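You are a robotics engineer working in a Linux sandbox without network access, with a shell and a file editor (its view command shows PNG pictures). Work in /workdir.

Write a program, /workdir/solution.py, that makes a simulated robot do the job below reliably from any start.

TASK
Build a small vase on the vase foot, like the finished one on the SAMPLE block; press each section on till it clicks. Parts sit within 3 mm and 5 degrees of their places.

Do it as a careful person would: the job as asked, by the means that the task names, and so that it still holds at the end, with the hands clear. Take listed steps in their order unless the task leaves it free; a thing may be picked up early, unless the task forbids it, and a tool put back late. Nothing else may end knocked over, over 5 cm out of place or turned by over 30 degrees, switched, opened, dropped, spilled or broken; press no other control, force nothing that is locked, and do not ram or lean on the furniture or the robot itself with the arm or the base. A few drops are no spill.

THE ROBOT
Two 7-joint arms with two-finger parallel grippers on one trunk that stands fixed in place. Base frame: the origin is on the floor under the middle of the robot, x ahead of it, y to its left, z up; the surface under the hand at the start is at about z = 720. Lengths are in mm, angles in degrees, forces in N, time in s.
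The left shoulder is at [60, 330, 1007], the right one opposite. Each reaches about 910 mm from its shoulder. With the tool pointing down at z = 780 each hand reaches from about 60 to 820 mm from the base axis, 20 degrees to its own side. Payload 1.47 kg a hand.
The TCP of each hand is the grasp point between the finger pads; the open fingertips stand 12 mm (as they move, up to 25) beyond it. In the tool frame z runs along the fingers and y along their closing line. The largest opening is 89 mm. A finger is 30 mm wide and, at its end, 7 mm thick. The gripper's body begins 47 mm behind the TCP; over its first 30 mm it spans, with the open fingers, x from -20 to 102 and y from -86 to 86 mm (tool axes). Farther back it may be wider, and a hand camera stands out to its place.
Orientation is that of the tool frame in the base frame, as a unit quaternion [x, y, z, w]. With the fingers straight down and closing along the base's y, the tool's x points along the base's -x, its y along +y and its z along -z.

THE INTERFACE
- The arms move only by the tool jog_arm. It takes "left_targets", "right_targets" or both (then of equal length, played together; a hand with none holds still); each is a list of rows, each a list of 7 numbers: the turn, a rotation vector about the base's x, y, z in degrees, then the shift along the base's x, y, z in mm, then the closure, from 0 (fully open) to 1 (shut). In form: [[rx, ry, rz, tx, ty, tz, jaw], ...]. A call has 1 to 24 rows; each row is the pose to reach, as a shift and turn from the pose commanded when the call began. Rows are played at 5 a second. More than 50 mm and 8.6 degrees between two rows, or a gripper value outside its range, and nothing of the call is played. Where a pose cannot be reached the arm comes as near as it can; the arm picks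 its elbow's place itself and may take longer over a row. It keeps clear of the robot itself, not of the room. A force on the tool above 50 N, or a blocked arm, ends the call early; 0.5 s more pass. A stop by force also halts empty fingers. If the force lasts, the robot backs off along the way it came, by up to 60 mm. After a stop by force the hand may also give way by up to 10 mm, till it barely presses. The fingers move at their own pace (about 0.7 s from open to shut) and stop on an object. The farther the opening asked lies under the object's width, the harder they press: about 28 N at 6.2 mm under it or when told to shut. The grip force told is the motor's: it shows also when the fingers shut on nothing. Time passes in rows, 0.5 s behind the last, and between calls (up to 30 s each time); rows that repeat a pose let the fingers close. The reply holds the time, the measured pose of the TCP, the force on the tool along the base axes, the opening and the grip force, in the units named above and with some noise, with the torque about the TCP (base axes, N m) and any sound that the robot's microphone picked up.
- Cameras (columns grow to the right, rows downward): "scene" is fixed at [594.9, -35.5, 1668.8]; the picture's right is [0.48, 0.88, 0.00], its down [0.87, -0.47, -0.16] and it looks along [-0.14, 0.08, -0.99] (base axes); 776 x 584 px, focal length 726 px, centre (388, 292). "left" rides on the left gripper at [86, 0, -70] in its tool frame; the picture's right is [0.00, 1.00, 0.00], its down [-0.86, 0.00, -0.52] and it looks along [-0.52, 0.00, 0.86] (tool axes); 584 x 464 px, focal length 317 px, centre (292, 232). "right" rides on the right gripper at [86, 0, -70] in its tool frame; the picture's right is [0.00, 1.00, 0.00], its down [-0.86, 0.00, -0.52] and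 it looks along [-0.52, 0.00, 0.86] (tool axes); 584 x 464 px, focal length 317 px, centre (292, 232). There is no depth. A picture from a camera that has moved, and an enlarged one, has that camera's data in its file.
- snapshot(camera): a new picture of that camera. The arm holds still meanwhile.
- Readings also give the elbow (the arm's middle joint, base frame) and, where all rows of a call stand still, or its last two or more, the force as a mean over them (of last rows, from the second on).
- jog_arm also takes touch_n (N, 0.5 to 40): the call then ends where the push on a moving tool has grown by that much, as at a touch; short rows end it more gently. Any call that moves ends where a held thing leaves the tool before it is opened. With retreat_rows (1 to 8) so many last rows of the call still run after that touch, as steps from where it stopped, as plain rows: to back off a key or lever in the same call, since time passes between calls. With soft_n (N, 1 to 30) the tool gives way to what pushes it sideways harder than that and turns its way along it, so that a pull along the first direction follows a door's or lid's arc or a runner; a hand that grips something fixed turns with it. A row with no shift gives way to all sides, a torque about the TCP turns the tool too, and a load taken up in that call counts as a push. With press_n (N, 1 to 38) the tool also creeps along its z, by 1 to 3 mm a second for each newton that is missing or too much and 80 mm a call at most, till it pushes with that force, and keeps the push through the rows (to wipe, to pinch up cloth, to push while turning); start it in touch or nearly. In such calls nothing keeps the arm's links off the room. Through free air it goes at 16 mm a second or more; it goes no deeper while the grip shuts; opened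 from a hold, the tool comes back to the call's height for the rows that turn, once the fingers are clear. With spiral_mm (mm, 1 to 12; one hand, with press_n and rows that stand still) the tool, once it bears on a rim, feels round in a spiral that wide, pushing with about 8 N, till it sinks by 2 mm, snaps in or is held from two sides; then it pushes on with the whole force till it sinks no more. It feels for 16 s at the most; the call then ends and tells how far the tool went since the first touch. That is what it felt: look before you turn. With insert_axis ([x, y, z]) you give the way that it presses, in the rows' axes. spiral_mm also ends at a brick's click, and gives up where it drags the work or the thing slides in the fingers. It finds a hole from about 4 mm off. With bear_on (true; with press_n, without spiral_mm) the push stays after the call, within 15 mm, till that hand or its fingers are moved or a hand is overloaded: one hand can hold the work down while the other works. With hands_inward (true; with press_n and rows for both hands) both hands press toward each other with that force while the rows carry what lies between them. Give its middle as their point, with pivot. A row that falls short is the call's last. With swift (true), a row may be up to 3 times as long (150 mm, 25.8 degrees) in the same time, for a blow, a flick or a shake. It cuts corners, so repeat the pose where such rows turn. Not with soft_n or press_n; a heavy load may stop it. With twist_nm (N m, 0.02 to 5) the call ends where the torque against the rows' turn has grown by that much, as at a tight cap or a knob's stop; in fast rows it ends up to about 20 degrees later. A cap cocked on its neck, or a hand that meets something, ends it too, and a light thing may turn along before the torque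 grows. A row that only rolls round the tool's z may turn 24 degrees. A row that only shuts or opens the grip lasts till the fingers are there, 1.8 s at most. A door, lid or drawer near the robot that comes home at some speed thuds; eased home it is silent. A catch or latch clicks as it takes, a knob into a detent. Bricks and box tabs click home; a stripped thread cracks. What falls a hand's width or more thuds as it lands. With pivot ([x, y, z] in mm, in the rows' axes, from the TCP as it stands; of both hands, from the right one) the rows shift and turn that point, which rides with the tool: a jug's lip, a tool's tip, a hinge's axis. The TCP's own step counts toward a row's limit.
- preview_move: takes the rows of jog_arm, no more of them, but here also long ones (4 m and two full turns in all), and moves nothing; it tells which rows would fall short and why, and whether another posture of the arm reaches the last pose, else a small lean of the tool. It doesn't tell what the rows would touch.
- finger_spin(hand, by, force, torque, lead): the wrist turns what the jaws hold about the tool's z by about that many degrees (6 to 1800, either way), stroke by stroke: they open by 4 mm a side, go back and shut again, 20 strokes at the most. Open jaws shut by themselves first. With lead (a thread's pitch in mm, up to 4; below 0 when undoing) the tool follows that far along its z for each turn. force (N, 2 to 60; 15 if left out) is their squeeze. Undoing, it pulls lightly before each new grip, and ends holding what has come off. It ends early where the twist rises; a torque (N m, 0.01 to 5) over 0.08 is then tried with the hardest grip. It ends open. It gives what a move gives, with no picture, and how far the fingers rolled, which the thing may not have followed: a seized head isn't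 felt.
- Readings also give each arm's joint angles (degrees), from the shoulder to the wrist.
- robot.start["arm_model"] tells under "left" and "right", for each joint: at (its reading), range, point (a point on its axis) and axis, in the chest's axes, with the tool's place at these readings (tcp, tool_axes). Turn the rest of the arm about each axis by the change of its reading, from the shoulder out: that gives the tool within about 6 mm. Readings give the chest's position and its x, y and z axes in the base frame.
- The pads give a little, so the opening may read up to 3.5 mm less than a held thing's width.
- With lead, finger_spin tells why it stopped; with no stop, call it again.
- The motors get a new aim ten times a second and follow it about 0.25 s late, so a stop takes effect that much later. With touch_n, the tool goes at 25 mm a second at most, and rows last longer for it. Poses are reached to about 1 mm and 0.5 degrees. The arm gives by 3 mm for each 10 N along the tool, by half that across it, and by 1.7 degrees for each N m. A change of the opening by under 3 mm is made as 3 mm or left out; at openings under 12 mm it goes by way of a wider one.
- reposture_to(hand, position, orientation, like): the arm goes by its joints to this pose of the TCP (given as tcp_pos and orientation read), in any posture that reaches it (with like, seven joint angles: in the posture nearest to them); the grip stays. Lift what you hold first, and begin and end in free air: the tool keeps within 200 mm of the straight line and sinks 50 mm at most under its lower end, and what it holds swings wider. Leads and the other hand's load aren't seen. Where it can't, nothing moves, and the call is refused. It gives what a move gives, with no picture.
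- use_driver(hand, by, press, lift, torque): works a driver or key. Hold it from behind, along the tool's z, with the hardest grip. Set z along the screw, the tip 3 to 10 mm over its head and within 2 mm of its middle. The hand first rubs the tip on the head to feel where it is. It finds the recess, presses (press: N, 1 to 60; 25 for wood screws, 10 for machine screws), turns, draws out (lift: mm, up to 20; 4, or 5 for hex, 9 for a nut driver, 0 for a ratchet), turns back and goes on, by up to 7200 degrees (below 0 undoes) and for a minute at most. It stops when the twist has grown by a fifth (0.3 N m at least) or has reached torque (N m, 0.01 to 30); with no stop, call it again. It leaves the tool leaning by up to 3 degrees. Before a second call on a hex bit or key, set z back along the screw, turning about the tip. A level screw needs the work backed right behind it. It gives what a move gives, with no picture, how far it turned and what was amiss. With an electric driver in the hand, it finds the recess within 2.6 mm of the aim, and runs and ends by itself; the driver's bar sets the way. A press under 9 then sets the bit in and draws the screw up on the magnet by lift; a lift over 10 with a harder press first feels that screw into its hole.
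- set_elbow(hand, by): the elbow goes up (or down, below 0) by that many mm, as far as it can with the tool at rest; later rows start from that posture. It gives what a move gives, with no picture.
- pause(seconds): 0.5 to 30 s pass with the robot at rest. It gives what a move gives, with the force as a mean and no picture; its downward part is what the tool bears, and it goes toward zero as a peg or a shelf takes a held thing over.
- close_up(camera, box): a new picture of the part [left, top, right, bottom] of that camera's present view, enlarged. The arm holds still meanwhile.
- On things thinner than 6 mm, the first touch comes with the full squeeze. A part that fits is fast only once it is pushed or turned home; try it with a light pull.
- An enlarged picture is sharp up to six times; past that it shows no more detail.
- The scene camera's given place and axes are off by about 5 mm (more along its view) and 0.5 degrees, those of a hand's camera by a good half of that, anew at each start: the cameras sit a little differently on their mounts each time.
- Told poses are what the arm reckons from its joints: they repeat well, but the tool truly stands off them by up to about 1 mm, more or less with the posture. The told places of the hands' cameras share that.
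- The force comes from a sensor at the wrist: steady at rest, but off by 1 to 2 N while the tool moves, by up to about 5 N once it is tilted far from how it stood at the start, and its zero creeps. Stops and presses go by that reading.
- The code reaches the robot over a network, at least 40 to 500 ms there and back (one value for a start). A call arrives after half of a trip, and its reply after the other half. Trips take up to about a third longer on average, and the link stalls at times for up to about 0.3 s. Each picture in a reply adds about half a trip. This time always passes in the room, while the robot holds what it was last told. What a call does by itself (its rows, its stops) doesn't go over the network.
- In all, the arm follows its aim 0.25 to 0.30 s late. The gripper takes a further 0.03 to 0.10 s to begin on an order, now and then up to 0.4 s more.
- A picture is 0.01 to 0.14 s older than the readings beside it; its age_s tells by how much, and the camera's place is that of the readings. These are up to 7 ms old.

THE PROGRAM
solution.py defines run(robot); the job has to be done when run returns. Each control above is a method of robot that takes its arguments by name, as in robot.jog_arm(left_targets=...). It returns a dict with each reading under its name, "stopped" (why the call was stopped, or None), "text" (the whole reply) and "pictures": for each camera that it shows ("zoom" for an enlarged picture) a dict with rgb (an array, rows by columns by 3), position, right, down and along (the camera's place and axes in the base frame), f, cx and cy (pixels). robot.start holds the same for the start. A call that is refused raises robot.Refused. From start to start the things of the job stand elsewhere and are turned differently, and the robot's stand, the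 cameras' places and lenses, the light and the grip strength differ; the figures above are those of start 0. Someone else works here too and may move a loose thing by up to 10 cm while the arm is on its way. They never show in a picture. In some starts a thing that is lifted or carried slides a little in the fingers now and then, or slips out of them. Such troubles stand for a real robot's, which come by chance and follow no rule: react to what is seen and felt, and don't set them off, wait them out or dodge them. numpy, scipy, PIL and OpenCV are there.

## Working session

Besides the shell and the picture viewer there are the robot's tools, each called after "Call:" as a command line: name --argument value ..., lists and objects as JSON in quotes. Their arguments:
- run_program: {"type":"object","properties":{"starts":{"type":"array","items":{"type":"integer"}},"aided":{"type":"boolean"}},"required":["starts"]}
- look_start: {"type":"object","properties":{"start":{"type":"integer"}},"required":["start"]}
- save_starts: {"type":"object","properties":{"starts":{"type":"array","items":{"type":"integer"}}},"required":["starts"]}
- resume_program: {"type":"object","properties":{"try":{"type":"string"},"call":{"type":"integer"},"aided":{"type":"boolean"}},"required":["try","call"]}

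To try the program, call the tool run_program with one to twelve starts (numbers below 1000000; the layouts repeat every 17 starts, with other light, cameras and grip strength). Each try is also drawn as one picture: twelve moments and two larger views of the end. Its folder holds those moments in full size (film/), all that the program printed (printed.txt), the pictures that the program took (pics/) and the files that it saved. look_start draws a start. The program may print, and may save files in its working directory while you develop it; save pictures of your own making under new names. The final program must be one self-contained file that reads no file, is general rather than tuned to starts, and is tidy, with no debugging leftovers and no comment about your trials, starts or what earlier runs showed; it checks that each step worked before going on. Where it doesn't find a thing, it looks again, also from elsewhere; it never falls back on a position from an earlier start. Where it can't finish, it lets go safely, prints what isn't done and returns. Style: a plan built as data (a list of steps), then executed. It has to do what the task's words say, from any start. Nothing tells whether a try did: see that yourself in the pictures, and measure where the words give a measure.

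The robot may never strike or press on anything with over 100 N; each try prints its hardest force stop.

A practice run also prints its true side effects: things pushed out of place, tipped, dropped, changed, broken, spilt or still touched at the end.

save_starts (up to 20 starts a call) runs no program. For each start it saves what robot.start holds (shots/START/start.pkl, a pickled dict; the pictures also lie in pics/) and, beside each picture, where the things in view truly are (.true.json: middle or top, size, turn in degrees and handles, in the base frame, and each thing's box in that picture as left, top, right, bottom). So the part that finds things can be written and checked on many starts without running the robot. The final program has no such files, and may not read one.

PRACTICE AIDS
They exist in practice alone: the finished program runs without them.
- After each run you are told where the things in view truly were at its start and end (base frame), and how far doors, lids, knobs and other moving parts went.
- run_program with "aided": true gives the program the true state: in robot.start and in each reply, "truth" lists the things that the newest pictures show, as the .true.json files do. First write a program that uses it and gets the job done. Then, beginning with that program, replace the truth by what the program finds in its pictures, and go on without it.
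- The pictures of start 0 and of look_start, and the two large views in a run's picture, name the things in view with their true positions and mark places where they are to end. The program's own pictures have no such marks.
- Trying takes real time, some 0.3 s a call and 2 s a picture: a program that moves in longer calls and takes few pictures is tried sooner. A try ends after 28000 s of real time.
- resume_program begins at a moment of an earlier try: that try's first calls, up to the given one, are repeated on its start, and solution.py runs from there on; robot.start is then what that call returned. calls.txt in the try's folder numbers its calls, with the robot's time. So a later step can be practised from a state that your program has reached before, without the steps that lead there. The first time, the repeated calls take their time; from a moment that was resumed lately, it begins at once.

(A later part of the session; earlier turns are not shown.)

```bash
cd /workdir; cat src/70_skills.py
```

```text
# ---------------------------------------------------------------------------
# The work
# ---------------------------------------------------------------------------

MOST_PRESS = 36.0
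ATTEMPTS = 8
DETOUR_COST, SQUEEZE_COST = 2.5, 30.0
LOOK_ALIKES = (COLLAR, BEAD, THROAT)
TARGET_MERITS = {CUP: 2.0, SHOULDER: 2.0, CONE: 0.5, MOUTH: -2.0}    # for measuring a camera by

# (yaw from straight out, tilt, camera's angle off the vertical, distance)
ROUND_VIEWS = [(0, 0, 25, 200), (-90, 0, 10, 190), (-90, 0, 38, 140), (-40, 28, 0, 190), (0, 28, 12, 135),
               (40, 28, -8, 160), (90, 0, 38, 140), (90, 0, 10, 190),
               (-35, 50, -22, 190), (0, 50, -30, 150), (35, 50, -22, 190), (0, 40, -22, 230)]
# (bearing from the shoulder toward the robot's middle, distance) of poses that overlook the table
LOOKOUTS = [(-35, 420), (5, 420), (45, 420), (-10, 620), (25, 620)]
# (toward the camera, sideways): where to try a section on its spigot, from where it seems to be
ENTRY_OFFSETS = [(0, 0), (0, 0), (0.6, 0), (-0.6, 0), (0, 0.6), (0, -0.6), (1.2, 0), (-1.2, 0)]


class Builder:
    def __init__(self, robot):
        self.arms = {side: Arm(robot, side) for side in SIDES}
        self.bench = Bench(robot)
        self.rng = np.random.default_rng(0)

    def heard(self):
        """(clicks, pops) of joints since the last section went home."""
        return np.sum([(arm.clicks, arm.pops) for arm in self.arms.values()], 0)

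    def handicaps(self):
        """What speaks against each hand: its camera may still have to be measured, or it keeps failing."""
        return {side: 1.5 * (not arm.camera.calibrated) + arm.setbacks ** 2 for side, arm in self.arms.items()}

    # --- getting about ---

    def travel(self, arm, goal):
        """Takes the hand, and what it holds, to a pose through free air; from high up it first swings round."""
        for other in self.arms.values():
            if other is not arm:
                self.park(other)
        if arm.position[2] > HIGH_UP - 10 and not arm.held:
            arm.reposture(raised_pose(arm.side, goal[:3]))
        self.follow_route(arm, goal)
        arm.raise_elbow()

    def follow_route(self, arm, goal):
        route = find_route(arm.side, arm.pose, goal, arm.spheres, self.bench.obstacles(), bool(arm.held), self.rng)
        if route is None:
            raise OutOfReach(f"the {arm.side} hand has no clear way")
        self.go(arm, route, 25.0 if arm.held else 45.0)

    def go(self, arm, waypoints, step=20.0, **options):
        if not arm.move(waypoints, step, **options):
            reason = arm.reply["stopped"]
            raise (Trouble if reason else OutOfReach)(f"the {arm.side} hand stopped short: {reason or 'out of reach'}")

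    def park(self, arm):
        """Takes a hand high up, by a planned route or else straight, and swings it out of the scene camera's view."""
        if arm.parked:
            return
        if self.bench.clutter is not None:
            with suppress(OutOfReach):
                self.follow_route(arm, raised_pose(arm.side, arm.position))
        if arm.position[2] < HIGH_UP - 10:
            log("lift", arm.pose)
            with suppress(OutOfReach):
                self.go(arm, shifted(arm.pose, UP * (HIGH_UP - arm.position[2])), touch_n=8)
        if not arm.reposture(parking_pose(arm.side)):
            log("REFUSED")
            self.go(arm, parking_pose(arm.side))
        arm.parked = True

    def park_both(self):
        for arm in self.arms.values():
            self.park(arm)

    # --- looking ---

    def look_over(self, wanted=None):
        """Surveys the bench with both hands out of the way, and seeks what that does not show with their cameras."""
        bench = self.bench
        if bench.seems_on(wanted) and self.lies_on_vase(wanted):
            return
        self.park_both()
        missing = bench.survey(wanted)
        log("survey", [s.name for s in missing], {s.name: (p.middle.round(), round(p.lean)) for s, p in bench.loose.items()}, bench.stack and bench.stack.base)
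        if bench.seems_on(wanted) or wanted in missing and bench.doubted(wanted):
            if self.lies_on_vase(wanted):
                return
            missing += [wanted] * (wanted not in missing)
        for shape in missing:
            known = bench.loose.get(shape) if shape in SECTIONS else bench.stack
            last = known or (bench.doubted(shape) or [None])[-1]
            if not any(bench.look_for(shape, camera) for camera in self.lookouts(last)) and not known:
                raise Trouble(f"the {shape.name} is nowhere to be seen")
        if not bench.sample and not bench.errors:
            for camera in self.lookouts(None):
                if bench.look_for_sample(camera):
                    break

    def lookouts(self, last_seen):
        """Takes the hands' cameras, one after the other, to poses that overlook the table, the nearest first."""
        place = last_seen.middle if last_seen else self.bench.scene.foreseen(UP).eye
        poses = [(side, np.array([*(shoulder_of(side) + distance * heading(yaw))[:2], 1080, yaw, 25]))
                 for side, way in SIDES.items() for yaw, distance in np.multiply(LOOKOUTS, [-way, 1])]
        for side, pose in sorted(poses, key=lambda lookout: apart(lookout[1], place)):
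            self.arms[side].asked_opening = MAX_OPENING
            self.travel(self.arms[side], pose)
            log("lookout", side, pose)
            yield self.arms[side].camera

    def lies_on_vase(self, shape):
        """Looks whether a section lies on its spigot.  It counts as put on if it lies straight, and else as loose."""
        bench = self.bench
        bench.count_as_on(shape)
        head = head_of(bench.stack).moved(UP * SNAP_TRAVEL)
        arm, pose_over = self.plan_press()
        self.travel(arm, self.viewpoints(arm, pose_over(bench.stack), head)[0])
        view = arm.camera.close_up(head.middle, 2.6 * shape.radius + 48)
        straight = edge_fit(view, [head], 6, [2, 2, 3, 0, 0, 0])[0] + HEAD_START
        askew, part = best_of(edge_fit(view, cocked(head, lean), 10, [2, 2, 3, 3, 3, 3]) for lean in (12, 20, 28, 36))
        log("on vase", shape.name, straight, askew, part.lean, part.base - head.base, view=view, part=part, truth=shape.name)
        if straight > max(askew, PLAIN_TO_SEE):
            return True
        bench.count_as_on(shape, False)
        if askew > PLAIN_TO_SEE:
            bench.loose[shape] = part
        else:
            bench.doubt(head)
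        return shape in bench.loose

    def sight(self, arm, part, reach, least=CLEAR_ENOUGH):
        """Finds a part in a close-up of the hand's camera, within `reach` of where it should be: (view, part).

        With a wide reach it also tries other heights, for a camera or a part whose height is unsure.
        """
        head, wide = head_of(part), reach > 10
        view = arm.camera.close_up(head.middle, 2.6 * head.shape.radius + 2 * reach + 24)
        alone, propped = wide and head.base[2] < TABLE_Z + 20, part.shape in self.bench.loose and not is_resting(part)
        turns = [0] if abs(part.axis[2]) > 0.98 else [-8, -4, 0, 4, 8]
        rises = range(-27, 10, 3) if propped and wide else [0] if arm.camera.calibrated else range(-9, 10, 3)

        def fit(guess):
            height = guess.middle[2]
            for span in (reach, 4) if wide else (reach,):
                guesses = [view.levelled(guess, height + rise).moved(0, UP * turn) for rise in rises for turn in turns]
                guess = best_of(match(view, guess, span, alone) for guess in guesses)[1]
            found = refine([view], [guess], np.array([3, 3, 3, 3 * propped, 3 * propped, 5.0]))
            return (credit if alone and self.bench.doubted(part.shape) else clarity)(view, found), found

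        sure, found = fit(part)
        rivals = [fit(Part(shape, found.base, found.axis))[0] for shape in LOOK_ALIKES
                  if alone and part.shape in LOOK_ALIKES and shape is not part.shape
                  and not self.bench.is_on(shape)]
        log("sight", head.shape.name, found.base, found.base - part.base, sure, np.array(rivals), 'cover', np.sum(view.brass_field * covered(view, found)) / (covered(view, found).sum() + 1), view=view, part=found)
        if sure < max([least, *rivals]) or self.bench.sunk_in_vase(found):
            self.bench.doubt(part)
            raise Trouble(f"the {part.shape.name} is not where it seemed to be")
        return view, found

    def viewpoints(self, arm, near, part):
        """Poses beside `near` from which the camera sees a part whole and from well above, the best first.

        The hand keeps its lean unless that leaves the camera half blind, and keeps its load over the table if it can.
        """
        poses = np.array([shifted([*near[:4], tilt], way * aside + UP * rise) for tilt in {near[4], min(near[4], 60)}
                          for way in heading(near[3] + np.arange(0.0, 360, 45))
                          for aside in (15, 35, 60, 110) for rise in (10, 40)])
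        obstacles = self.bench.obstacles()
        poses[:, 2] += np.maximum(TRAVEL_HEIGHT - obstacles.check(arm.side, poses, arm.spheres)[2], 0)
        costs = obstacles.cost(arm.side, poses, arm.spheres) + 6 * (poses[:, 4] != near[4])
        costs += bool(arm.held) * np.minimum(obstacles.overhang[map_cells(poses)] / 6, 8)
        ring, radius = heading(np.arange(0.0, 360, 30)), part.shape.radius
        marks = np.vstack([part.top + ring * 5, part.top + ring * (radius + 6), part.middle + ring * radius])
        for k in np.nonzero(np.isfinite(costs))[0]:
            view = arm.camera.view_from(arm.camera.lens, poses[k, :3], tool_axes(poses[k]), part.middle)
            shown = (np.abs(view.project(marks) - view.size / 2) < view.size / 2).all(1)
            for screen in view.screens:
                shown &= ~screen.hides(marks, view.eye)
            costs[k] += (np.interp(shown.mean(), [0, 0.2, 1], [25, 10, 0])
                         + angle_between(unit(view.eye - part.top), UP) / 12
                         + abs(np.linalg.norm(poses[k, :3] - near[:3]) - 55) / 40)
        log("viewpoints", part.shape.name, near[4], (poses[costs.argmin()] - near).round(), obstacles.overhang[map_cells(poses[costs.argmin()])].round(), {round(t): round(float(costs[poses[:, 4] == t].min()), 1) for t in set(poses[:, 4])})
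        if not np.isfinite(costs.min()):
            raise Trouble(f"the {arm.side} camera cannot get a view of the {part.shape.name}")
        return poses[np.argsort(costs)[:np.isfinite(costs).sum()]]

    def approach(self, arm, part, pose_over):
        """Brings the hand to `pose_over(part)`, measuring the part on the way and from there.

        Gives its uppermost section: both views tell how far that lies, the last one, if it shows enough, which way.
        Each time that the part has been missed, another viewpoint is taken.
        """
        viewpoints = self.viewpoints(arm, pose_over(part), head_of(part))
        self.travel(arm, viewpoints[2 * len(self.bench.doubted(part.shape)) % min(len(viewpoints), 9)])
        if arm.held:
            self.check_load(arm)
        first_view, first = self.sight(arm, part, 14)
        propped = not is_resting(part)
        part = first if propped else first_view.levelled(first, part.middle[2])
        self.bench.note(part)
        self.travel(arm, pose_over(part))
        if arm.held:
            self.check_load(arm)
        view, second = self.sight(arm, part, 2.5, 0.6 * CLEAR_ENOUGH)
        tilt = 3.0 if propped or not is_upright(part) else 0.2 if part.shape.height > 60 else 0.0
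        slack = np.array([2, 2, 3.0 if propped else 0.3 if arm.pose[4] > 60 else 1.0, tilt, tilt, 3])
        both = head_of(refine([first_view, view], [first, second], slack, (0.5, 0.4), start=part))
        sightline = unit(both.middle - view.eye)
        head = both.moved(view.cast(view.project(head_of(second).middle), both.middle, sightline) - both.middle)
        head = refine([view], [head], np.array([1, 1, 0, 0, 0, 0]), (0.5, 0.4), frame_about(sightline))
        log("both", head.top, head.top - both.top, head.axis, clarity(first_view, head), clarity(view, head), 'edges', view.edges_of(head)[2].sum(), truth=head.shape.name)
        return both.moved((head.middle - both.middle) * min(view.edges_of(head)[2].sum() / 50, 1))

    def poses_around(self, arm, point):
        """Poses in easy reach from which the open hand's camera sees a point from different sides."""
        yaw, tilt, slant, distance = np.array(ROUND_VIEWS, float).T
        yaw += azimuth(point - shoulder_of(arm.side))
        eyes = point + distance[:, None] * (heading(yaw) * np.sin(np.radians(slant))[:, None]
                                            + UP * np.cos(np.radians(slant))[:, None])
        poses = np.column_stack([eyes, yaw, tilt])
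        poses = shifted(poses, -tool_axes(poses) @ arm.camera.place)
        strain, gap, height = self.bench.obstacles().check(arm.side, poses, hand_spheres(MAX_OPENING))
        return poses[(strain < 0.85) & (gap > 8) & (height > 35)][:8]

    def calibrate(self, arm):
        """Measures how the hand's camera sits on its mount, by looking at one upright part from several sides."""
        arm.set_opening(MAX_OPENING)
        upright = [part for part in (*self.bench.loose.values(), self.bench.stack)
                   if is_upright(part) and is_resting(part)]
        part = max(upright, key=lambda part: len(self.poses_around(arm, part.top)) + TARGET_MERITS.get(part.shape, 0)
                   + (1 + arm.setbacks) * self.rng.random())
        height, sightings = head_of(part).base[2], []
        for k in range(len(ROUND_VIEWS)):
            for pose in self.poses_around(arm, part.top)[k:k + 1]:
                with suppress(OutOfReach):
                    self.travel(arm, pose)
                    view, fit = self.sight(arm, part, 13, 0) if sightings else self.sight(arm, part, 26)
                    part = part if sightings else view.levelled(fit, part.middle[2])
                    fit = refine([view], [head_of(fit)], np.array([2, 2, 3, 0, 0, 0]))
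                    log("head", fit.base, clarity(view, fit))
                    sightings += [(view, fit)] * int(clarity(view, fit) > 1.2 * CLEAR_ENOUGH)
        while len(sightings) >= 3:
            mount, part = fit_mount(*zip(*sightings), height)
            misses = [np.linalg.norm(view.remounted(mount).project(part.top) - view.project(fit.top)) / view.scale
                      for view, fit in sightings]
            log("mount", mount, part.base, np.array(misses), truth=part.shape.name)
            if max(misses) < 1.1:
                arm.camera.mount, arm.camera.calibrated = mount, True
                return self.bench.note(part)
            del sightings[np.argmax(misses)]
        raise Trouble(f"the {arm.side} camera has too few views of the {part.shape.name} that agree")

    def check_load(self, arm):
        """Looks at the held part and takes note of how it lies between the fingers."""
        load = arm.load
        view = arm.camera.close_up(load.middle, 2.6 * load.shape.radius + 36)
        view.screens.pop()
        slid = [load.moved(-UP * sag, arm.axes[:, 1] * turn) for sag in (0, 4, 8) for turn in range(-36, 37, 6)]
        slack = [1, 0.5, 1, 1, 2, 0]
        fits = edge_fit(view, [load], 3, slack, arm.axes), edge_fit(view, slid, 12, slack, arm.axes)
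        sure, found = fits[int(fits[1][0] > fits[0][0] + HEAD_START)]
        held = found.seen_from(arm.position, arm.axes)
        log("load", held.base - arm.held.base, held.axis - arm.held.axis, clarity(view, load), [round(f[0], 2) for f in fits],
            arm.opening, view=view, part=found, truth=load.shape.name)
        if sure < CLEAR_ENOUGH:
            raise Trouble(f"the {load.shape.name} does not lie in the fingers as it should")
        arm.held = held

    # --- handling ---

    def pick(self, grip):
        """Takes a part off the table and lifts it."""
        arm, shape = self.arms[grip.side], grip.part.shape
        arm.asked_opening = max(grip.opening, 50)

        def pose_over(part, gap=14.0):
            pose = grip.pose_for(part)
            x, _, z = tool_axes(pose)[2]
            lowest = pose[2] + z * finger_tip(grip.width) - abs(x) * PAD_HALF_WIDTH
            top = max(other.column()[3] for other in [part, *self.bench.neighbours(part)])
            return shifted(pose, UP * (top - lowest + gap))

        part = self.approach(arm, grip.part, pose_over)
        pose = shifted(grip.pose_for(part), UP * max(grip.part.middle[2] - part.middle[2], 0) * is_resting(grip.part))
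        arm.asked_opening, arm.low = grip.opening, True
        self.go(arm, pose_over(part, 4.0), 8.0)
        for _ in range(2):
            arm.move(pose, 2.5, touch_n=5)
            if abs(arm.position[2] - pose[2]) < 0.5:
                break
        log("down", arm.position - pose[:3], arm.force, arm.reply["stopped"])
        arrived = np.linalg.norm(arm.position - pose[:3]) < 2.5
        shut = arrived and arm.shut_on(grip.width)
        log("grip", arm.opening, grip.width, arm.position - pose[:3], arm.force, arm.reading("finger_force"))
        if not shut or not grip.width - (3.2 if grip.style == SPIGOT else 6) < arm.opening < grip.span + 1.5:
            self.bench.snags.append(pose)
            self.bench.doubts.append(part)
            raise Trouble(f"the fingers did not {'close on' if arrived else 'get down to'} the {shape.name}")
        held = part.moved(0, UP * grip.skew).seen_from(arm.position, arm.axes)
        arm.held, arm.grip_width, arm.taken_at = held.moved([0, -held.middle[1], 0]), arm.opening, arm.pose
        del self.bench.loose[shape]
        self.go(arm, shifted(arm.pose, UP * TRAVEL_HEIGHT), 15.0)

    def set_down(self, arm):
        """Puts the held part on the table where it will be easy to take again, or else back where it was."""
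        handling = Handling(self.bench, self.handicaps(), self.bench.obstacles())
        pose = handling.best_release(arm.side, arm.held, arm.opening, arm.position)[1]
        log("set down", pose)
        pose = arm.taken_at if pose is None else pose
        self.travel(arm, shifted(pose, UP * 30))
        if arm.nudge(-UP * 22, 4.0, touch_n=4):
            arm.nudge(-UP * 12, 0.7, touch_n=3)
        log("put", arm.position - pose[:3], arm.force, arm.reply["stopped"])
        self.bench.loose[arm.held.shape] = arm.load
        arm.set_opening(release_opening(arm.held, arm.opening))
        self.let_go(arm)

    def let_go(self, arm):
        """Opens the fingers a little, unless they are open already, and lifts them clear."""
        if arm.asked_opening == 0:
            arm.set_opening(arm.opening + SPARE_OPENING)
        arm.held = None
        clear = shifted(arm.pose, UP * 35)
        if not arm.move(clear, 8.0):
            self.go(arm, clear, 8.0)
        arm.low = False

    def shove(self, shove):
        """Pushes a hemmed-in part along the table with the shut fingers."""
        arm = self.arms[shove.side]
        arm.set_opening(SHUT_OPENING)
        self.travel(arm, shifted(shove.start, UP * TRAVEL_HEIGHT))
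        arm.low = True
        if arm.move(shove.start, 2.5, touch_n=5) or arm.position[2] < shove.start[2] + 3:
            arm.nudge((shove.end - shove.start)[:3], 2.5, touch_n=6)
        self.bench.snags.append(shove.start)
        log("shoved", arm.position - shove.end[:3], arm.force, arm.reply["stopped"])
        self.let_go(arm)

    def take_up(self, shape):
        """Gets a section into a hand that can set it on the vase, putting it elsewhere first if need be.

        Gives that arm, or None if the section proves to lie on the vase already.
        """
        moves = 0
        while moves < 5:
            self.look_over(shape)
            if self.bench.is_on(shape):
                return None
            way, direct = self.choose_way(shape, 2.0 * moves)
            arm = self.arms[way.side]
            if not arm.camera.calibrated:
                self.calibrate(arm)
                continue
            moves += 1
            if isinstance(way, Shove):
                self.shove(way)
                continue
            self.pick(way)
            if direct:
                return arm
            self.set_down(arm)
        raise Trouble(f"the {shape.name} will not lie so that a hand can set it on the vase")

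    def choose_way(self, shape, impatience):
        """(a grip or a shove, whether that serves for setting the section on the vase).

        Where the section is hemmed in, the fingers have to feel their way past its loose neighbours.
        """
        bench, part, best = self.bench, self.bench.loose[shape], (np.inf, None)
        for passed_over, surcharge in (([], 0), (bench.neighbours(part), SQUEEZE_COST)):
            if best[0] > surcharge:
                obstacles = bench.obstacles(shape, *(other.shape for other in passed_over), margin=MARGIN)
                handling = Handling(bench, self.handicaps(), obstacles)
                cost, mount = handling.best_mount(part)
                detour, move = handling.best_move(part, cost - impatience - DETOUR_COST)
                log("choose", cost, mount and (mount.side, mount.pose), detour, move and (move.side, getattr(move, "style", "shove"), getattr(move, "pose", None), getattr(move, "start", None), getattr(move, "end", None)))
                best = cheapest([best, (surcharge + (detour if move else cost), (move or mount, not move))])
        if best[1] is None:
            bench.doubt(part)
            raise Trouble(f"no hand can get a grip on the {shape.name}")
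        return best[1]

    def slide_on(self, arm):
        """Lowers the held section until its socket is over the vase's spigot.

        One that is held by its rim can swing between the fingers, so it is pushed less, and looked at afterwards.
        """
        bench, shape = self.bench, arm.held.shape
        seat, can_swing = bench.stack.at(bench.stack.shape.seat), mounting_style(shape) == GIRTH
        yaw = best_yaw(arm.side, arm.held, arm.opening, seat, bench.obstacles())[1]

        def pose_over(stack, rise=12.0):
            return holding_poses(arm.held, stack.top + UP * rise, [yaw])[0]

        log("yaw", yaw, pose_over(bench.stack))
        for toward, sideways in ENTRY_OFFSETS:
            stack = self.approach(arm, bench.stack, pose_over)
            self.go(arm, shifted(pose_over(stack, 2.5), toward * heading(yaw) + sideways * heading(yaw + 90)), 8.0)
            log("over", arm.position - pose_over(stack, 2.5)[:3], arm.force, arm.reading("joint angles"))
            arm.free_force = arm.force
            for touch in (3.5,) if can_swing else (3.5, 6.0):
                touched = not arm.nudge(-UP * 15, 0.6, touch_n=touch)
                log("entered", stack.top[2] - arm.load.base[2], arm.position - pose_over(stack, 2.5)[:3], arm.force - arm.free_force, touched, arm.reply.get("heard"))
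                if can_swing and arm.grips:
                    self.check_load(arm)
                    log("seen", stack.top - arm.load.base, arm.load.lean)
                if not touched or not arm.grips:
                    raise Trouble(f"the {shape.name} did not come to rest on the vase")
                if stack.top[2] - arm.load.base[2] > 3.5 and is_upright(arm.load):
                    return
            self.go(arm, shifted(arm.pose, UP * 14), 5.0)
        raise Trouble(f"the {shape.name} did not slide onto the {head_of(bench.stack).shape.name}")

    def plan_press(self):
        """The arm that can best press on the vase's top with its fingertips, and its pose over a vase."""
        handicaps = {side: 3 * handicap + self.arms[side].parked for side, handicap in self.handicaps().items()}
        side, opening, top, yaw = best_press(self.bench, handicaps)
        self.arms[side].asked_opening = opening
        return self.arms[side], lambda stack, rise=14.0: holding_poses(top, stack.top + UP * rise, [yaw])[0]

    def touch_top(self, shape):
        """Sets two fingertips on the vase's uppermost section, if that has clicked or lies straight; gives that arm."""
        if not self.heard()[0] and not (self.lies_on_vase(shape) and self.bench.is_on(shape)):
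            raise Trouble(f"the {shape.name} does not lie straight on the vase")
        arm, pose_over = self.plan_press()
        opening, arm.asked_opening = arm.asked_opening, max(arm.asked_opening, 40)
        stack = self.approach(arm, self.bench.stack, pose_over)
        arm.set_opening(opening)
        self.go(arm, pose_over(stack, 7.0), 8.0)
        arm.free_force, arm.low = arm.force, True
        touched = not arm.nudge(-UP * 14, 0.6, touch_n=3.5)
        log("touch", arm.position - pose_over(stack, 0)[:3], arm.force - arm.free_force, touched)
        if not touched:
            raise Trouble("the fingertips missed the top of the vase")
        return arm

    def press(self, arm):
        """Bears down, step by step, until the joint clicks; then eases off and lifts the hand clear.

        A joint that has clicked and popped, and then takes the full force in silence, is shut again.
        """
        arm.held = None
        start, aim = arm.position, np.zeros(3)
        for _ in range(24):
            push, (clicks, pops) = arm.force - arm.free_force, self.heard()
            log("  press", arm.position - start, push, arm.reply.get("heard"), arm.opening)
            if clicks > pops or push[2] > MOST_PRESS or start[2] - arm.position[2] > 8:
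                break
            shift = (start - arm.position) * [0.7, 0.7, 0] - (3.5 if push[2] < 11 else 2.2) * UP
            aim += shift
            arm.nudge(shift, 1.8)
        arm.nudge(-aim + UP * (arm.position[2] - start[2]), 4.0)
        log("eased", arm.position - start, arm.force - arm.free_force)
        if clicks and push[2] > MOST_PRESS:
            arm.pops -= pops
        self.let_go(arm)

    def recover(self):
        """Empties both hands gently and lifts them clear; an arm that cannot reach the table is first unwound."""
        for arm in self.arms.values():
            arm.setbacks += not arm.parked
            if arm.held:
                log("recover", arm.opening, arm.position, arm.load.base)
                arm.nudge(UP * 15, 5.0)
            if arm.grips:
                try:
                    self.set_down(arm)
                except OutOfReach:
                    self.park(arm)
                    raise
            elif arm.held:
                self.bench.doubt(arm.load)
            if arm.low:
                self.let_go(arm)

    # --- the steps of the plan ---

    def put_on(self, shape):
        """Sets a section on the spigot of the one before it, unless it lies there already."""
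        arm = None if self.bench.is_on(shape) else self.take_up(shape)
        if arm:
            self.slide_on(arm)
            self.bench.count_as_on(shape)

    def press_home(self, shape):
        """Presses a section down until it clicks, and lets go; one that has not stayed in place is first put on again.

        The hand that brought a section by its spigot bears on its seat; otherwise two fingertips press on its top.
        """
        self.put_on(shape)
        arm = next((arm for arm in self.arms.values() if arm.held), None)
        if arm and mounting_style(shape) == SPIGOT:
            self.press(arm)
        elif arm:
            self.let_go(arm)
            self.press(self.touch_top(shape))
        elif np.subtract(*self.heard()) < 1:
            self.look_over()
            self.press(self.touch_top(shape))
        if np.subtract(*self.heard()) < 1:
            raise Trouble(f"the {shape.name} did not click")
        for arm in self.arms.values():
            arm.clicks = arm.pops = arm.setbacks = 0


# ---------------------------------------------------------------------------
# The plan
# ---------------------------------------------------------------------------

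@dataclass
class Step:
    title: str
    action: object
    arguments: tuple = ()


PLAN = [Step(f"{title} the {shape.name}", action, (shape,)) for shape in SECTIONS[1:]
        for title, action in (("put on", Builder.put_on), ("press home", Builder.press_home))]
WITHDRAW = Step("take the hands clear", Builder.park_both)


def carry_out(builder, step):
    """Tries a step; whatever goes wrong, the hands are emptied before the next attempt.  Tells whether it was done."""
    for attempt in range(ATTEMPTS):
        log("=====", step.title, attempt)
        try:
            if attempt or step is WITHDRAW:
                builder.recover()
            step.action(builder, *step.arguments)
            return True
        except Exception as trouble:
            log("EXC", trouble=trouble)
            print(f"{step.title}: {trouble}")
    return False


def run(robot):
    builder = Builder(robot)
    to_do = list(PLAN)
    while to_do and carry_out(builder, to_do[0]):
        del to_do[0]
    if not carry_out(builder, WITHDRAW):
        to_do.append(WITHDRAW)
    if to_do:
        print("Not done: " + "; ".join(step.title for step in to_do))
    else:
        print("The vase is built; every section clicked.")
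```

```bash
cd /workdir; cat src/50_arm.py
```

```text
# ---------------------------------------------------------------------------
# One arm with its hand and camera
# ---------------------------------------------------------------------------

@dataclass
class Fingers:
    """The two fingers, as something that hides things from the hand's camera."""
    position: np.ndarray
    axes: np.ndarray
    opening: float

    def hides(self, points, eye):
        toward = unit(eye - points)
        first = np.maximum(np.sum((self.position - points) * toward, 1, keepdims=True) - 45, 0.5)
        rays = (points + toward * first)[:, None] + toward[:, None] * np.arange(110.0)[:, None]
        x, y, z = np.moveaxis((rays - self.position) @ self.axes, -1, 0)
        back, aside = finger_tip(self.opening) - z, np.abs(y) - self.opening / 2
        thickness = np.interp(back, [0, 33, 60], [8.5, 20, 56])
        return ((np.abs(x) < PAD_HALF_WIDTH + 1) & (back > -1) & (aside > -0.6) & (aside < thickness)).any(1)


class HandCamera(Camera):
    """A hand's camera; its place is reckoned from the hand's, with the error of its mount once that is measured."""

    def __init__(self, arm):
        super().__init__(arm.robot, arm.side)
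        self.arm = arm
        self.place = (np.array(self.lens["position"]) - arm.position) @ arm.axes
        self.axes = arm.axes.T @ camera_axes(self.lens)
        self.mount, self.calibrated = np.zeros(6), False

    def view_from(self, picture, position, axes, focus):
        view = View(picture, position + axes @ self.place, axes @ self.axes, focus).remounted(self.mount)
        view.screens.append(Fingers(position, axes, self.arm.opening))
        if self.arm.held:
            view.screens.append(self.arm.held.carried_to(position, axes))
        return view

    def view_of(self, picture, focus):
        return self.view_from(picture, self.arm.position, camera_axes(picture) @ self.axes.T, focus)

    def foreseen(self, focus):
        return self.view_from(self.lens, self.arm.position, self.arm.axes, focus)


class Arm:
    def __init__(self, robot, side):
        self.robot, self.side = robot, side
        self.reply = robot.start
        self.asked_opening = MAX_OPENING
        self.aim = self.position  # where the hand was told to be; the joints' steps scatter it about that
        self.yaw = 0.0
        self.held = None          # the part between the fingers, in the tool frame
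        self.grip_width = None    # the opening at which it was gripped
        self.taken_at = None      # the pose at which it left the table
        self.free_force = None    # the force read just before it touched the vase
        self.low = False          # whether the fingers may be down among things
        self.clicks = self.pops = 0    # joints heard to close and to spring open
        self.setbacks = 0         # how often it has run into trouble with the present section
        self.parked = False
        self.camera = HandCamera(self)

    def reading(self, name):
        return np.array(self.reply[f"{self.side}_{name}"], float)

    @property
    def position(self):
        return self.reading("tcp_pos")

    @property
    def axes(self):
        return Rotation.from_quat(self.reading("orientation")).as_matrix()

    @property
    def opening(self):
        return float(self.reading("gripper_width"))

    @property
    def force(self):
        return self.reading("wrist_force")

    @property
    def pose(self):
        axes = self.axes
        yaw = self.yaw + wrap(azimuth(axes[:, 1]) + 90 - self.yaw)
        return np.array([*self.position, yaw, np.degrees(np.arctan2(axes[2, 0], -axes[2, 2]))])

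    @property
    def load(self):
        """The held part, in the base frame."""
        return self.held.carried_to(self.position, self.axes)

    @property
    def spheres(self):
        """What must stay clear of things: the hand and what it holds."""
        return np.vstack([hand_spheres(self.opening), *([load_spheres(self.held)] if self.held else [])])

    @property
    def grips(self):
        """Whether the fingers still have what they took."""
        return bool(self.held) and abs(self.opening - self.grip_width) < 3

    def take(self, reply, aim):
        self.reply = reply
        miss = self.position - aim
        self.aim = aim + 0.35 * miss if np.linalg.norm(miss) < 1.5 and not reply["stopped"] else self.position
        self.yaw = self.pose[3]
        self.clicks += str(reply.get("heard")).count("snap")
        self.pops += str(reply.get("heard")).count("pop")

    def jog(self, rows, openings=(), **options):
        """Plays rows of (turn, shift), the first ones with openings of their own; tells whether they ran to the end."""
        openings = np.r_[openings, [self.asked_opening] * (len(rows) - len(openings))]
        targets = np.column_stack([rows, np.clip(1 - openings / MAX_OPENING, 0, 1)]).tolist()
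        self.parked = False
        self.take(self.robot.jog_arm(**{f"{self.side}_targets": targets}, **options), self.aim + targets[-1][3:6])
        return not self.reply["stopped"] and "out of reach" not in self.reply["text"]

    def move(self, waypoints, step=40.0, **options):
        """Goes through the waypoints in straight lines; tells whether it got there."""
        corners = [self.pose, *np.reshape(waypoints, (-1, 5))]
        poses = np.concatenate([between(a, b, step, 7.0) for a, b in zip(corners, corners[1:])] + [corners[-1][None]])
        for first in range(0, len(poses), 22):
            part = poses[first:first + 22]
            turns = Rotation.from_matrix(tool_axes(part) @ self.axes.T).as_rotvec(degrees=True)
            if not self.jog(np.hstack([turns, part[:, :3] - self.aim]), **options):
                return False
        return True

    def nudge(self, shift, step=20.0, **options):
        """Shifts the hand's aim without turning it, which also works while it bears on something."""
        count = int(np.clip(np.ceil(np.linalg.norm(shift) / step), 1, 22))
        return self.jog([[0, 0, 0, *(np.array(shift) * min(k / count, 1))] for k in range(1, count + 3)], **options)

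    def set_opening(self, opening):
        self.asked_opening = min(opening, MAX_OPENING)
        self.jog([[0] * 6] * 3)

    def shut_on(self, width):
        """Closes the fingers slowly on a thing of that width, then squeezes it; tells whether nothing stopped them."""
        self.asked_opening = 0
        return self.jog([[0] * 6] * 7, np.linspace(self.opening, width - 3, 5)[1:])

    def reposture(self, pose):
        """Goes by the joints to a pose high above the table, elbow up and wrist unwound; tells whether it could."""
        outward = azimuth(pose[:3] - shoulder_of(self.side)) * -SIDES[self.side]
        for _ in range(3):
            with suppress(self.robot.Refused):
                reply = self.robot.reposture_to(
                    hand=self.side, position=pose[:3].tolist(), like=[float(outward), -20, 0, 118, 0, 85, 0],
                    orientation=Rotation.from_matrix(tool_axes(pose)).as_quat().tolist())
                self.yaw, self.parked = pose[3], False
                self.take(reply, pose[:3])
                return True
        return False

    def raise_elbow(self):
        """Swings the elbow back up, where the routes take it to be, if it has strayed from there."""
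        planned = posture(self.side, self.pose[None])[1][0, -1]
        log("elbow", np.linalg.norm(planned - self.reading("elbow")), self.pose.round(), self.reading("joint angles").round())
        if np.linalg.norm(planned - self.reading("elbow")) > 90:
            self.take(self.robot.set_elbow(hand=self.side, by=100), self.aim)
            log("raised", np.linalg.norm(planned - self.reading("elbow")), self.pose.round(), self.reading("joint angles").round())
```

```bash
cd /workdir; cat src/35_survey.py; cat src/10_head.py
```

```text
# ---------------------------------------------------------------------------
# What stands where on the bench
# ---------------------------------------------------------------------------

BLOCK_TOP = TABLE_Z + 28.0
MARGIN = 3.0
SURE, LIKELY, UNCHANGED = 1.0, 0.8, 0.55    # scores of fits
CLEAR_ENOUGH, PLAIN_TO_SEE = 0.25, 0.4      # clarities of fits
HEAD_START = 0.05                           # the clarity granted to a part that is where it should be


class Patch:
    """A patch of brass in an overview, with its close-up and the shapes tried on it."""

    def __init__(self, place, span, area):
        self.place, self.span, self.area = place, span, area
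        self.view = None
        self.tried = {}

    def look(self, camera, screens):
        self.view = camera.close_up(self.place, max(1.3 * self.span, 120))
        self.view.screens += screens
        return self

    def reach(self, shape):
        return max(self.span / 2 - shape.radius, 0) + 12

    def fit(self, shape, rest):
        """(score, part) for a shape that rests here in that way."""
        if (shape, rest) not in self.tried:
            middle = self.view.cast(self.view.project(self.place), (TABLE_Z + rest[1]) * UP)
            directions = [0.0] if abs(rest[0]) > 89 else np.arange(0.0, 360, 10)
            self.tried[shape, rest] = best_fit(self.view, [resting(shape, middle, rest, turn) for turn in directions],
                                               self.reach(shape))
        return self.tried[shape, rest]

    def offset(self, part):
        """How far from this patch's middle a part shows."""
        return np.linalg.norm(self.view.project(part.middle) - self.view.project(self.place)) / self.view.scale

    def free_fit(self, shape, known):
        """(clarity, part) for a shape that shows here in any attitude, beside the `known` parts."""
        known = [other for other in known if self.offset(other) < self.span / 2 + 130]
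        return free_fit(self.view, shape, self.place, self.reach(shape) + 12, known)

    def supported(self, part, known):
        """Where on its line of sight a part can lie, the highest first: on the `known` parts, or on the table."""
        lift = part.middle[2] - part.skin()[:, 2].min()
        for crown in sorted((other.column(0, SPIGOT_LENGTH + 1) for other in known), key=lambda crown: -crown[3]):
            perched = self.view.levelled(part, crown[3] + lift)
            if apart(perched.middle, crown) < crown[2]:
                yield perched
        part = self.view.levelled(part, TABLE_Z + lift)
        rest = min(part.shape.rests, key=lambda rest: abs(90 - part.lean - rest[0]))
        yield resting(part.shape, part.middle, rest, azimuth(part.axis)) if is_resting(part) else part


def best_fit(view, guesses, reach):
    """(score, part) for the guess that fits best, once it is slid over the table by up to `reach`."""
    score, part = best_of(match(view, guess, reach) for guess in guesses)
    sharp = refine([view], [part], np.array([3, 3, 15, 0, 0, 10.0]))
    return score + clarity(view, sharp), view.levelled(sharp, part.middle[2])


def brass_patches(view, without=()):
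    """The patches of brass on the table's near part, leaving out the outlines of the parts `without`."""
    mask = (view.brass_field > 0).astype(np.uint8)
    for part in without:
        mask[cv2.dilate(covered(view, part), disc(3 * view.scale)) > 0] = 0
    closed = cv2.morphologyEx(mask, cv2.MORPH_CLOSE, disc(5 * view.scale))
    patches = []
    for outline in cv2.findContours(closed, cv2.RETR_EXTERNAL, cv2.CHAIN_APPROX_NONE)[0]:
        middle, radius = cv2.minEnclosingCircle(outline)
        place = view.cast(np.array(middle), (TABLE_Z + 15) * UP)
        scale = view.f / ((place - view.eye) @ view.axes[:, 2])
        patch = Patch(place, 2 * radius / scale, cv2.contourArea(cv2.convexHull(outline)) / scale ** 2)
        reach = min(apart(place, shoulder_of(side)) for side in SIDES)
        if 70 < patch.area < 14000 and patch.span < 260 and reach < 920 and place[0] > 100:
            patches.append(patch)
    return patches


def find_sample(view):
    """The finished vase on its block, or None: the best fit among the big patches that border on wood."""
    shape, found = vase(len(SECTIONS)), [(0.3, None)]
    for patch in brass_patches(view):
        if patch.area > 1800:
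            middle = view.cast(view.project(patch.place), (BLOCK_TOP + 100) * UP)
            score, part = match(view, match(view, Part(shape, middle - 100 * UP), 70)[1], 20)
            around = np.round(view.project(part.base + 38 * heading(np.arange(0.0, 360, 10)))).astype(int)
            columns, rows = np.clip(around, 0, view.size - 1).T
            if view.wood[rows, columns].mean() > 0.12:
                found.append((score, part))
    return best_of(found)[1]


def find_clutter(view):
    """Places of low things that are not of brass: what is wooden, or far darker or brighter than the table."""
    grey = np.log(cv2.GaussianBlur(view.rgb.mean(2), (0, 0), 1.0) + 8)
    window = np.ones((round(45 * view.scale),) * 2, np.uint8)
    odd = np.maximum(*(cv2.morphologyEx(grey, hat, window) for hat in (cv2.MORPH_BLACKHAT, cv2.MORPH_TOPHAT)))
    near_brass = cv2.dilate(view.brass_field, disc(24 * view.scale)) > 0
    mask = view.wood & (grey > grey.mean() - 1) | (odd > 0.65) & ~near_brass
    rows, columns = np.nonzero(cv2.morphologyEx(mask.astype(np.uint8), cv2.MORPH_OPEN, disc(1)))
    return view.cast(np.stack([columns, rows], 1), (CLUTTER_TOP - 8) * UP)


def distance_map(points):
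    """Per cell of the table: how far it lies outside the area that the points cover, below 0 within it."""
    taken = np.zeros(MAP_CELLS, np.uint8)
    taken[map_cells(points)] = 1
    taken = cv2.morphologyEx(taken, cv2.MORPH_CLOSE, disc(2))
    return (ndimage.distance_transform_edt(1 - taken) - ndimage.distance_transform_edt(taken)) * MAP_CELL


class Bench:
    """What is known of the table: the loose sections, the vase so far, the sample and the clutter."""

    def __init__(self, robot):
        self.scene = Camera(robot, "scene")
        self.built = 1
        self.loose, self.stack, self.sample = {}, None, None
        self.first_clutter, self.clutter = None, None
        self.places = []    # where parts have stood
        self.errors = []    # (place, the scene camera's error there)
        self.doubts = []    # parts that were not as they had seemed
        self.snags = []     # hand poses that have been tried in vain

    def scene_error(self, points):
        """What to add to points from the scene camera, going by what the hand cameras found nearby."""
        if not self.errors:
            return np.zeros(3)
        places, errors = np.array(self.errors).transpose(1, 0, 2)
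        weights = 1 / (apart(points[..., None, :], places) ** 2 + 60.0 ** 2)
        return weights @ errors / weights.sum(-1, keepdims=True)

    def note(self, part):
        """Takes in a hand camera's measure of a loose section or of the vase."""
        old = self.loose.get(part.shape) or self.stack
        error = (part.middle - old.middle) * [1, 1, 0]
        if np.linalg.norm(error) < (8 if self.errors else 25) and is_resting(old):
            self.errors.append((old.middle, self.scene_error(old.middle) + error))
        if part.shape in self.loose:
            self.loose[part.shape] = part
        else:
            self.stack = self.stack.moved(error)

    def doubt(self, part):
        self.doubts.append(part)
        self.loose.pop(part.shape, None)

    def doubted(self, shape):
        return [part for part in self.doubts if part.shape is shape]

    def is_on(self, shape):
        return shape in SECTIONS[:self.built]

    def seems_on(self, shape):
        """Whether a section that counts as loose seems to lie on the vase."""
        return shape in self.loose and bool(self.stack) and apart(self.loose[shape].middle, self.stack.base) < 25

    def count_as_on(self, shape, on=True):
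        """Makes a section the uppermost of the vase, or else the next one to go on it."""
        self.loose.pop(shape, None)
        self.built = SECTIONS.index(shape) + on
        self.stack = Part(vase(self.built), self.stack.base)

    def corrected(self, part, sign=1):
        """A part from the scene camera where it truly is, or with sign -1 the other way round."""
        return part and part.moved(sign * self.scene_error(part.middle))

    def survey(self, wanted):
        """Takes in all that the scene camera shows; what it does not show is taken to be where it was.

        Gives the shapes that were not seen, of the vase and the section `wanted`.
        """
        view = self.scene.overview()
        sample = find_sample(view) or self.corrected(self.sample, -1)
        expected = self.corrected(self.stack, -1)
        stack = expected and still_there(self.scene, expected, sample)
        tall = [part for part in (sample, stack) if part]
        patches = [patch.look(self.scene, tall) for patch in brass_patches(view, tall)]
        found = recognise(patches, SECTIONS[self.built:] + [vase(self.built)] * (not stack), self.doubts,
                          [self.corrected(part, -1) for part in self.loose.values()])
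        stack = found.pop(vase(self.built), stack)
        if wanted and (wanted not in found or not is_upright(found[wanted]) or self.doubted(wanted)):
            if wanted not in found and expected:
                patches.append(Patch((stack or expected).top + UP * 10, 30, 0).look(self.scene, []))
            candidate = found.pop(wanted, None)
            known = [*found.values(), sample, stack or expected]
            found[wanted] = self.search(wanted, candidate, patches, known, CLEAR_ENOUGH)
        self.sample, self.stack = self.corrected(sample), self.corrected(stack) or self.stack
        self.loose.update({shape: self.corrected(part) for shape, part in found.items() if part})
        self.places += [part.middle for part in (*self.loose.values(), self.stack, self.sample)
                        if part and all(apart(part.middle, place) > 20 for place in self.places)]
        clutter = find_clutter(view)
        self.first_clutter = clutter if self.first_clutter is None else self.first_clutter
        clutter = np.vstack([self.first_clutter, clutter])
        self.clutter = distance_map(clutter + self.scene_error(clutter))
        return [vase(self.built)] * (not stack) + [shape for shape, part in found.items() if not part]

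    def search(self, shape, candidate, patches, known, least):
        """A section in any attitude, or None; `candidate` is what was found among its rests, if anything.

        A find counts less where the section was sought in vain before, and far from where it went missing.
        """
        known, fits = [part for part in known if part], [(least, None)]

        def weigh(patch, sure, part):
            part = min(patch.supported(part, known), key=lambda part: times_doubted(part, self.doubts))
            strayed = min((apart(part.middle, lost.middle) for lost in self.doubted(shape)), default=0)
            fits.append((sure - 0.05 * times_doubted(part, self.doubts) - max(strayed - 150, 0) / 3000, part))

        if candidate:
            patch = min(patches, key=lambda patch: patch.offset(candidate))
            sharp = refine([patch.view], [candidate], np.array([3, 3, 15, 0, 0, 10.0]))
            weigh(patch, credit(patch.view.without(known), sharp) + 0.08, candidate)
            patches = [patch] if fits[-1][0] > PLAIN_TO_SEE and not times_doubted(fits[-1][1], self.doubts) else patches
        for patch in patches:
            weigh(patch, *patch.free_fit(shape, known))
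        log("   search", shape.name, [(round(sure, 2), part.middle.round(), round(part.lean)) for sure, part in fits[1:] if sure > 0.2])
        return best_of(fits)[1]

    def look_for_sample(self, camera):
        self.sample = find_sample(camera.overview())
        return bool(self.sample)

    def look_for(self, shape, camera):
        """Searches a hand camera's picture for a section or the vase; tells whether it shows."""
        view = camera.overview()
        known = [part for part in (*self.loose.values(), self.sample, self.stack) if part and part.shape is not shape]
        patches = [patch.look(camera, known) for patch in brass_patches(view, known)]
        part = recognise(patches, [shape], self.doubts, [], known).get(shape)
        if shape in SECTIONS:
            part = self.search(shape, part, patches, known, PLAIN_TO_SEE)
            self.loose.update({shape: part} if part else {})
        else:
            self.stack = part or self.stack
        return bool(part)

    def sunk_in_vase(self, part):
        """Whether a loose section seems to stick in the vase, whose own top has then been taken for it."""
        return (part.shape in self.loose and apart(part.middle, self.stack.base) < 8
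                and part.column()[3] < self.stack.top[2] + 14)

    def neighbours(self, part):
        """The other loose sections that come close to a part."""
        return [other for shape, other in self.loose.items() if shape is not part.shape
                and apart(other.middle, part.middle) < other.column()[2] + part.column()[2] + 15]

    def obstacles(self, *without, margin=None):
        """Everything on the table but the loose sections `without`; it counts as wider until a hand has measured."""
        margin = margin or (MARGIN if self.errors else 5 * MARGIN)
        columns = [part.column(margin) for shape, part in self.loose.items() if shape not in without]
        for whole in (self.stack, self.sample):
            if whole:
                columns += [[*whole.base[:2], shape.radius + margin, whole.base[2] + level + shape.height]
                            for shape, level in zip(SECTIONS, LEVELS) if level < whole.shape.seat]
        return Obstacles(np.array(columns).reshape(-1, 4), self.clutter, np.array(self.places), self.snags)

    def free_spots(self, obstacles, side, near):
        """A few roomy spots in easy reach of a hand; they lie between places where parts stood, so on the table."""
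        places = np.array(self.places)
        spots = (0.45 * (places[:, None] + places) + 0.1 * places.mean(0)).reshape(-1, 3) * [1, 1, 0] + TABLE_Z * UP
        merit = np.minimum(obstacles.room(spots, 50), 70) - apart(spots, near) / 15
        merit -= np.abs(apart(spots, shoulder_of(side)) - 480) / 8
        chosen = []
        for spot in spots[np.argsort(-merit)]:
            if len(chosen) < 3 and all(apart(spot, other) > 40 for other in chosen):
                chosen.append(spot)
        return chosen


def still_there(camera, part, screen):
    """An upright part as the camera shows it now, if that is about where it was; else None."""
    view = camera.close_up(part.middle, 100 + part.shape.height / 3)
    view.screens += [screen] if screen else []
    score, found = best_fit(view, [part], 10)
    log("   stack", score)
    return found if score > UNCHANGED else None


def alike(part, other, distance):
    return part.shape is other.shape and apart(part.middle, other.middle) < distance and part.axis @ other.axis > 0.9


def times_doubted(part, doubts):
    return sum(alike(part, other, 15) for other in doubts) if part else 0


def recognise(patches, shapes, doubts, expected, known=()):
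    """Shares out the shapes among the patches: the sure upright ones first, then those left in any of their rests.

    A part that is where it was `expected` may be half hidden, and none can be where a `known` one is.
    """
    found = {}

    def merit(fit):
        return fit[0] - 0.15 * times_doubted(fit[1], doubts) + 0.15 * (fit[1].shape.height > 100)

    def share_out(fits, least, least_if_expected):
        for fit in sorted(fits, key=merit, reverse=True):
            part = fit[1]
            free = all(apart(part.middle, other.middle) > 0.75 * (part.shape.radius + other.shape.radius)
                       for other in (*found.values(), *known))
            needed = least_if_expected if any(alike(part, other, 4) for other in expected) else least
            if merit(fit) > needed and free and part.shape not in found:
                found[part.shape] = part
                log("   found", part.shape.name, fit[0], part.lean)

    def explained(patch):
        return any(patch.offset(part) + patch.span / 2 < max(part.shape.radius, part.shape.height / 2) + 14
                   for part in found.values())

    undoubted = [shape for shape in shapes if all(part.shape is not shape for part in doubts)]
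    share_out([patch.fit(shape, shape.rests[0]) for patch in patches for shape in undoubted], SURE, SURE)
    share_out([patch.fit(shape, rest) for patch in patches if not explained(patch)
               for shape in shapes if shape not in found
               for rest in (shape.rests if shape in SECTIONS else shape.rests[:1])], LIKELY, UNCHANGED)
    return found


"""Builds the small brass vase on its foot, section by section.

Lengths are in mm, angles in degrees, forces in N.  A hand pose is the array
(x, y, z, yaw, tilt): the camera side of the hand faces the azimuth `yaw`, the
fingers lean that way by `tilt`, and their closing line stays level.
"""
from contextlib import suppress
from copy import copy
from dataclasses import dataclass, field
from functools import cache, cached_property

import cv2
import numpy as np
from scipy import ndimage
from scipy.optimize import least_squares
from scipy.sparse import csr_matrix
from scipy.sparse.csgraph import dijkstra
from scipy.spatial import ConvexHull
from scipy.spatial.transform import Rotation

TABLE_Z = 720.0
UP = np.array([0.0, 0.0, 1.0])


class Trouble(Exception):
    """A step did not work out; the message says what was seen or felt."""


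class OutOfReach(Trouble):
    """A hand could not get to a pose, though it met nothing."""


def unit(v):
    return v / np.maximum(np.linalg.norm(v, axis=-1, keepdims=True), 1e-9)


def wrap(angle):
    return (angle + 180.0) % 360.0 - 180.0


def heading(yaw):
    """Level unit vector(s) at an azimuth."""
    a = np.radians(yaw)
    return np.stack([np.cos(a), np.sin(a), np.zeros_like(a)], -1)


def azimuth(v):
    return np.degrees(np.arctan2(v[..., 1], v[..., 0]))


def angle_between(a, b):
    return np.degrees(np.arccos(np.clip(np.sum(a * b, -1), -1.0, 1.0)))


def apart(one, other):
    """The level distance between two points."""
    return np.linalg.norm(one[..., :2] - other[..., :2], axis=-1)


def disc(radius):
    return cv2.getStructuringElement(cv2.MORPH_ELLIPSE, (2 * round(radius) + 1,) * 2)


def frame_about(axis):
    """A right-handed frame with that axis as its third column."""
    first = unit(np.cross(axis, UP if abs(axis[2]) < 0.9 else [0.0, 1.0, 0.0]))
    return np.stack([first, np.cross(axis, first), axis], 1)
```

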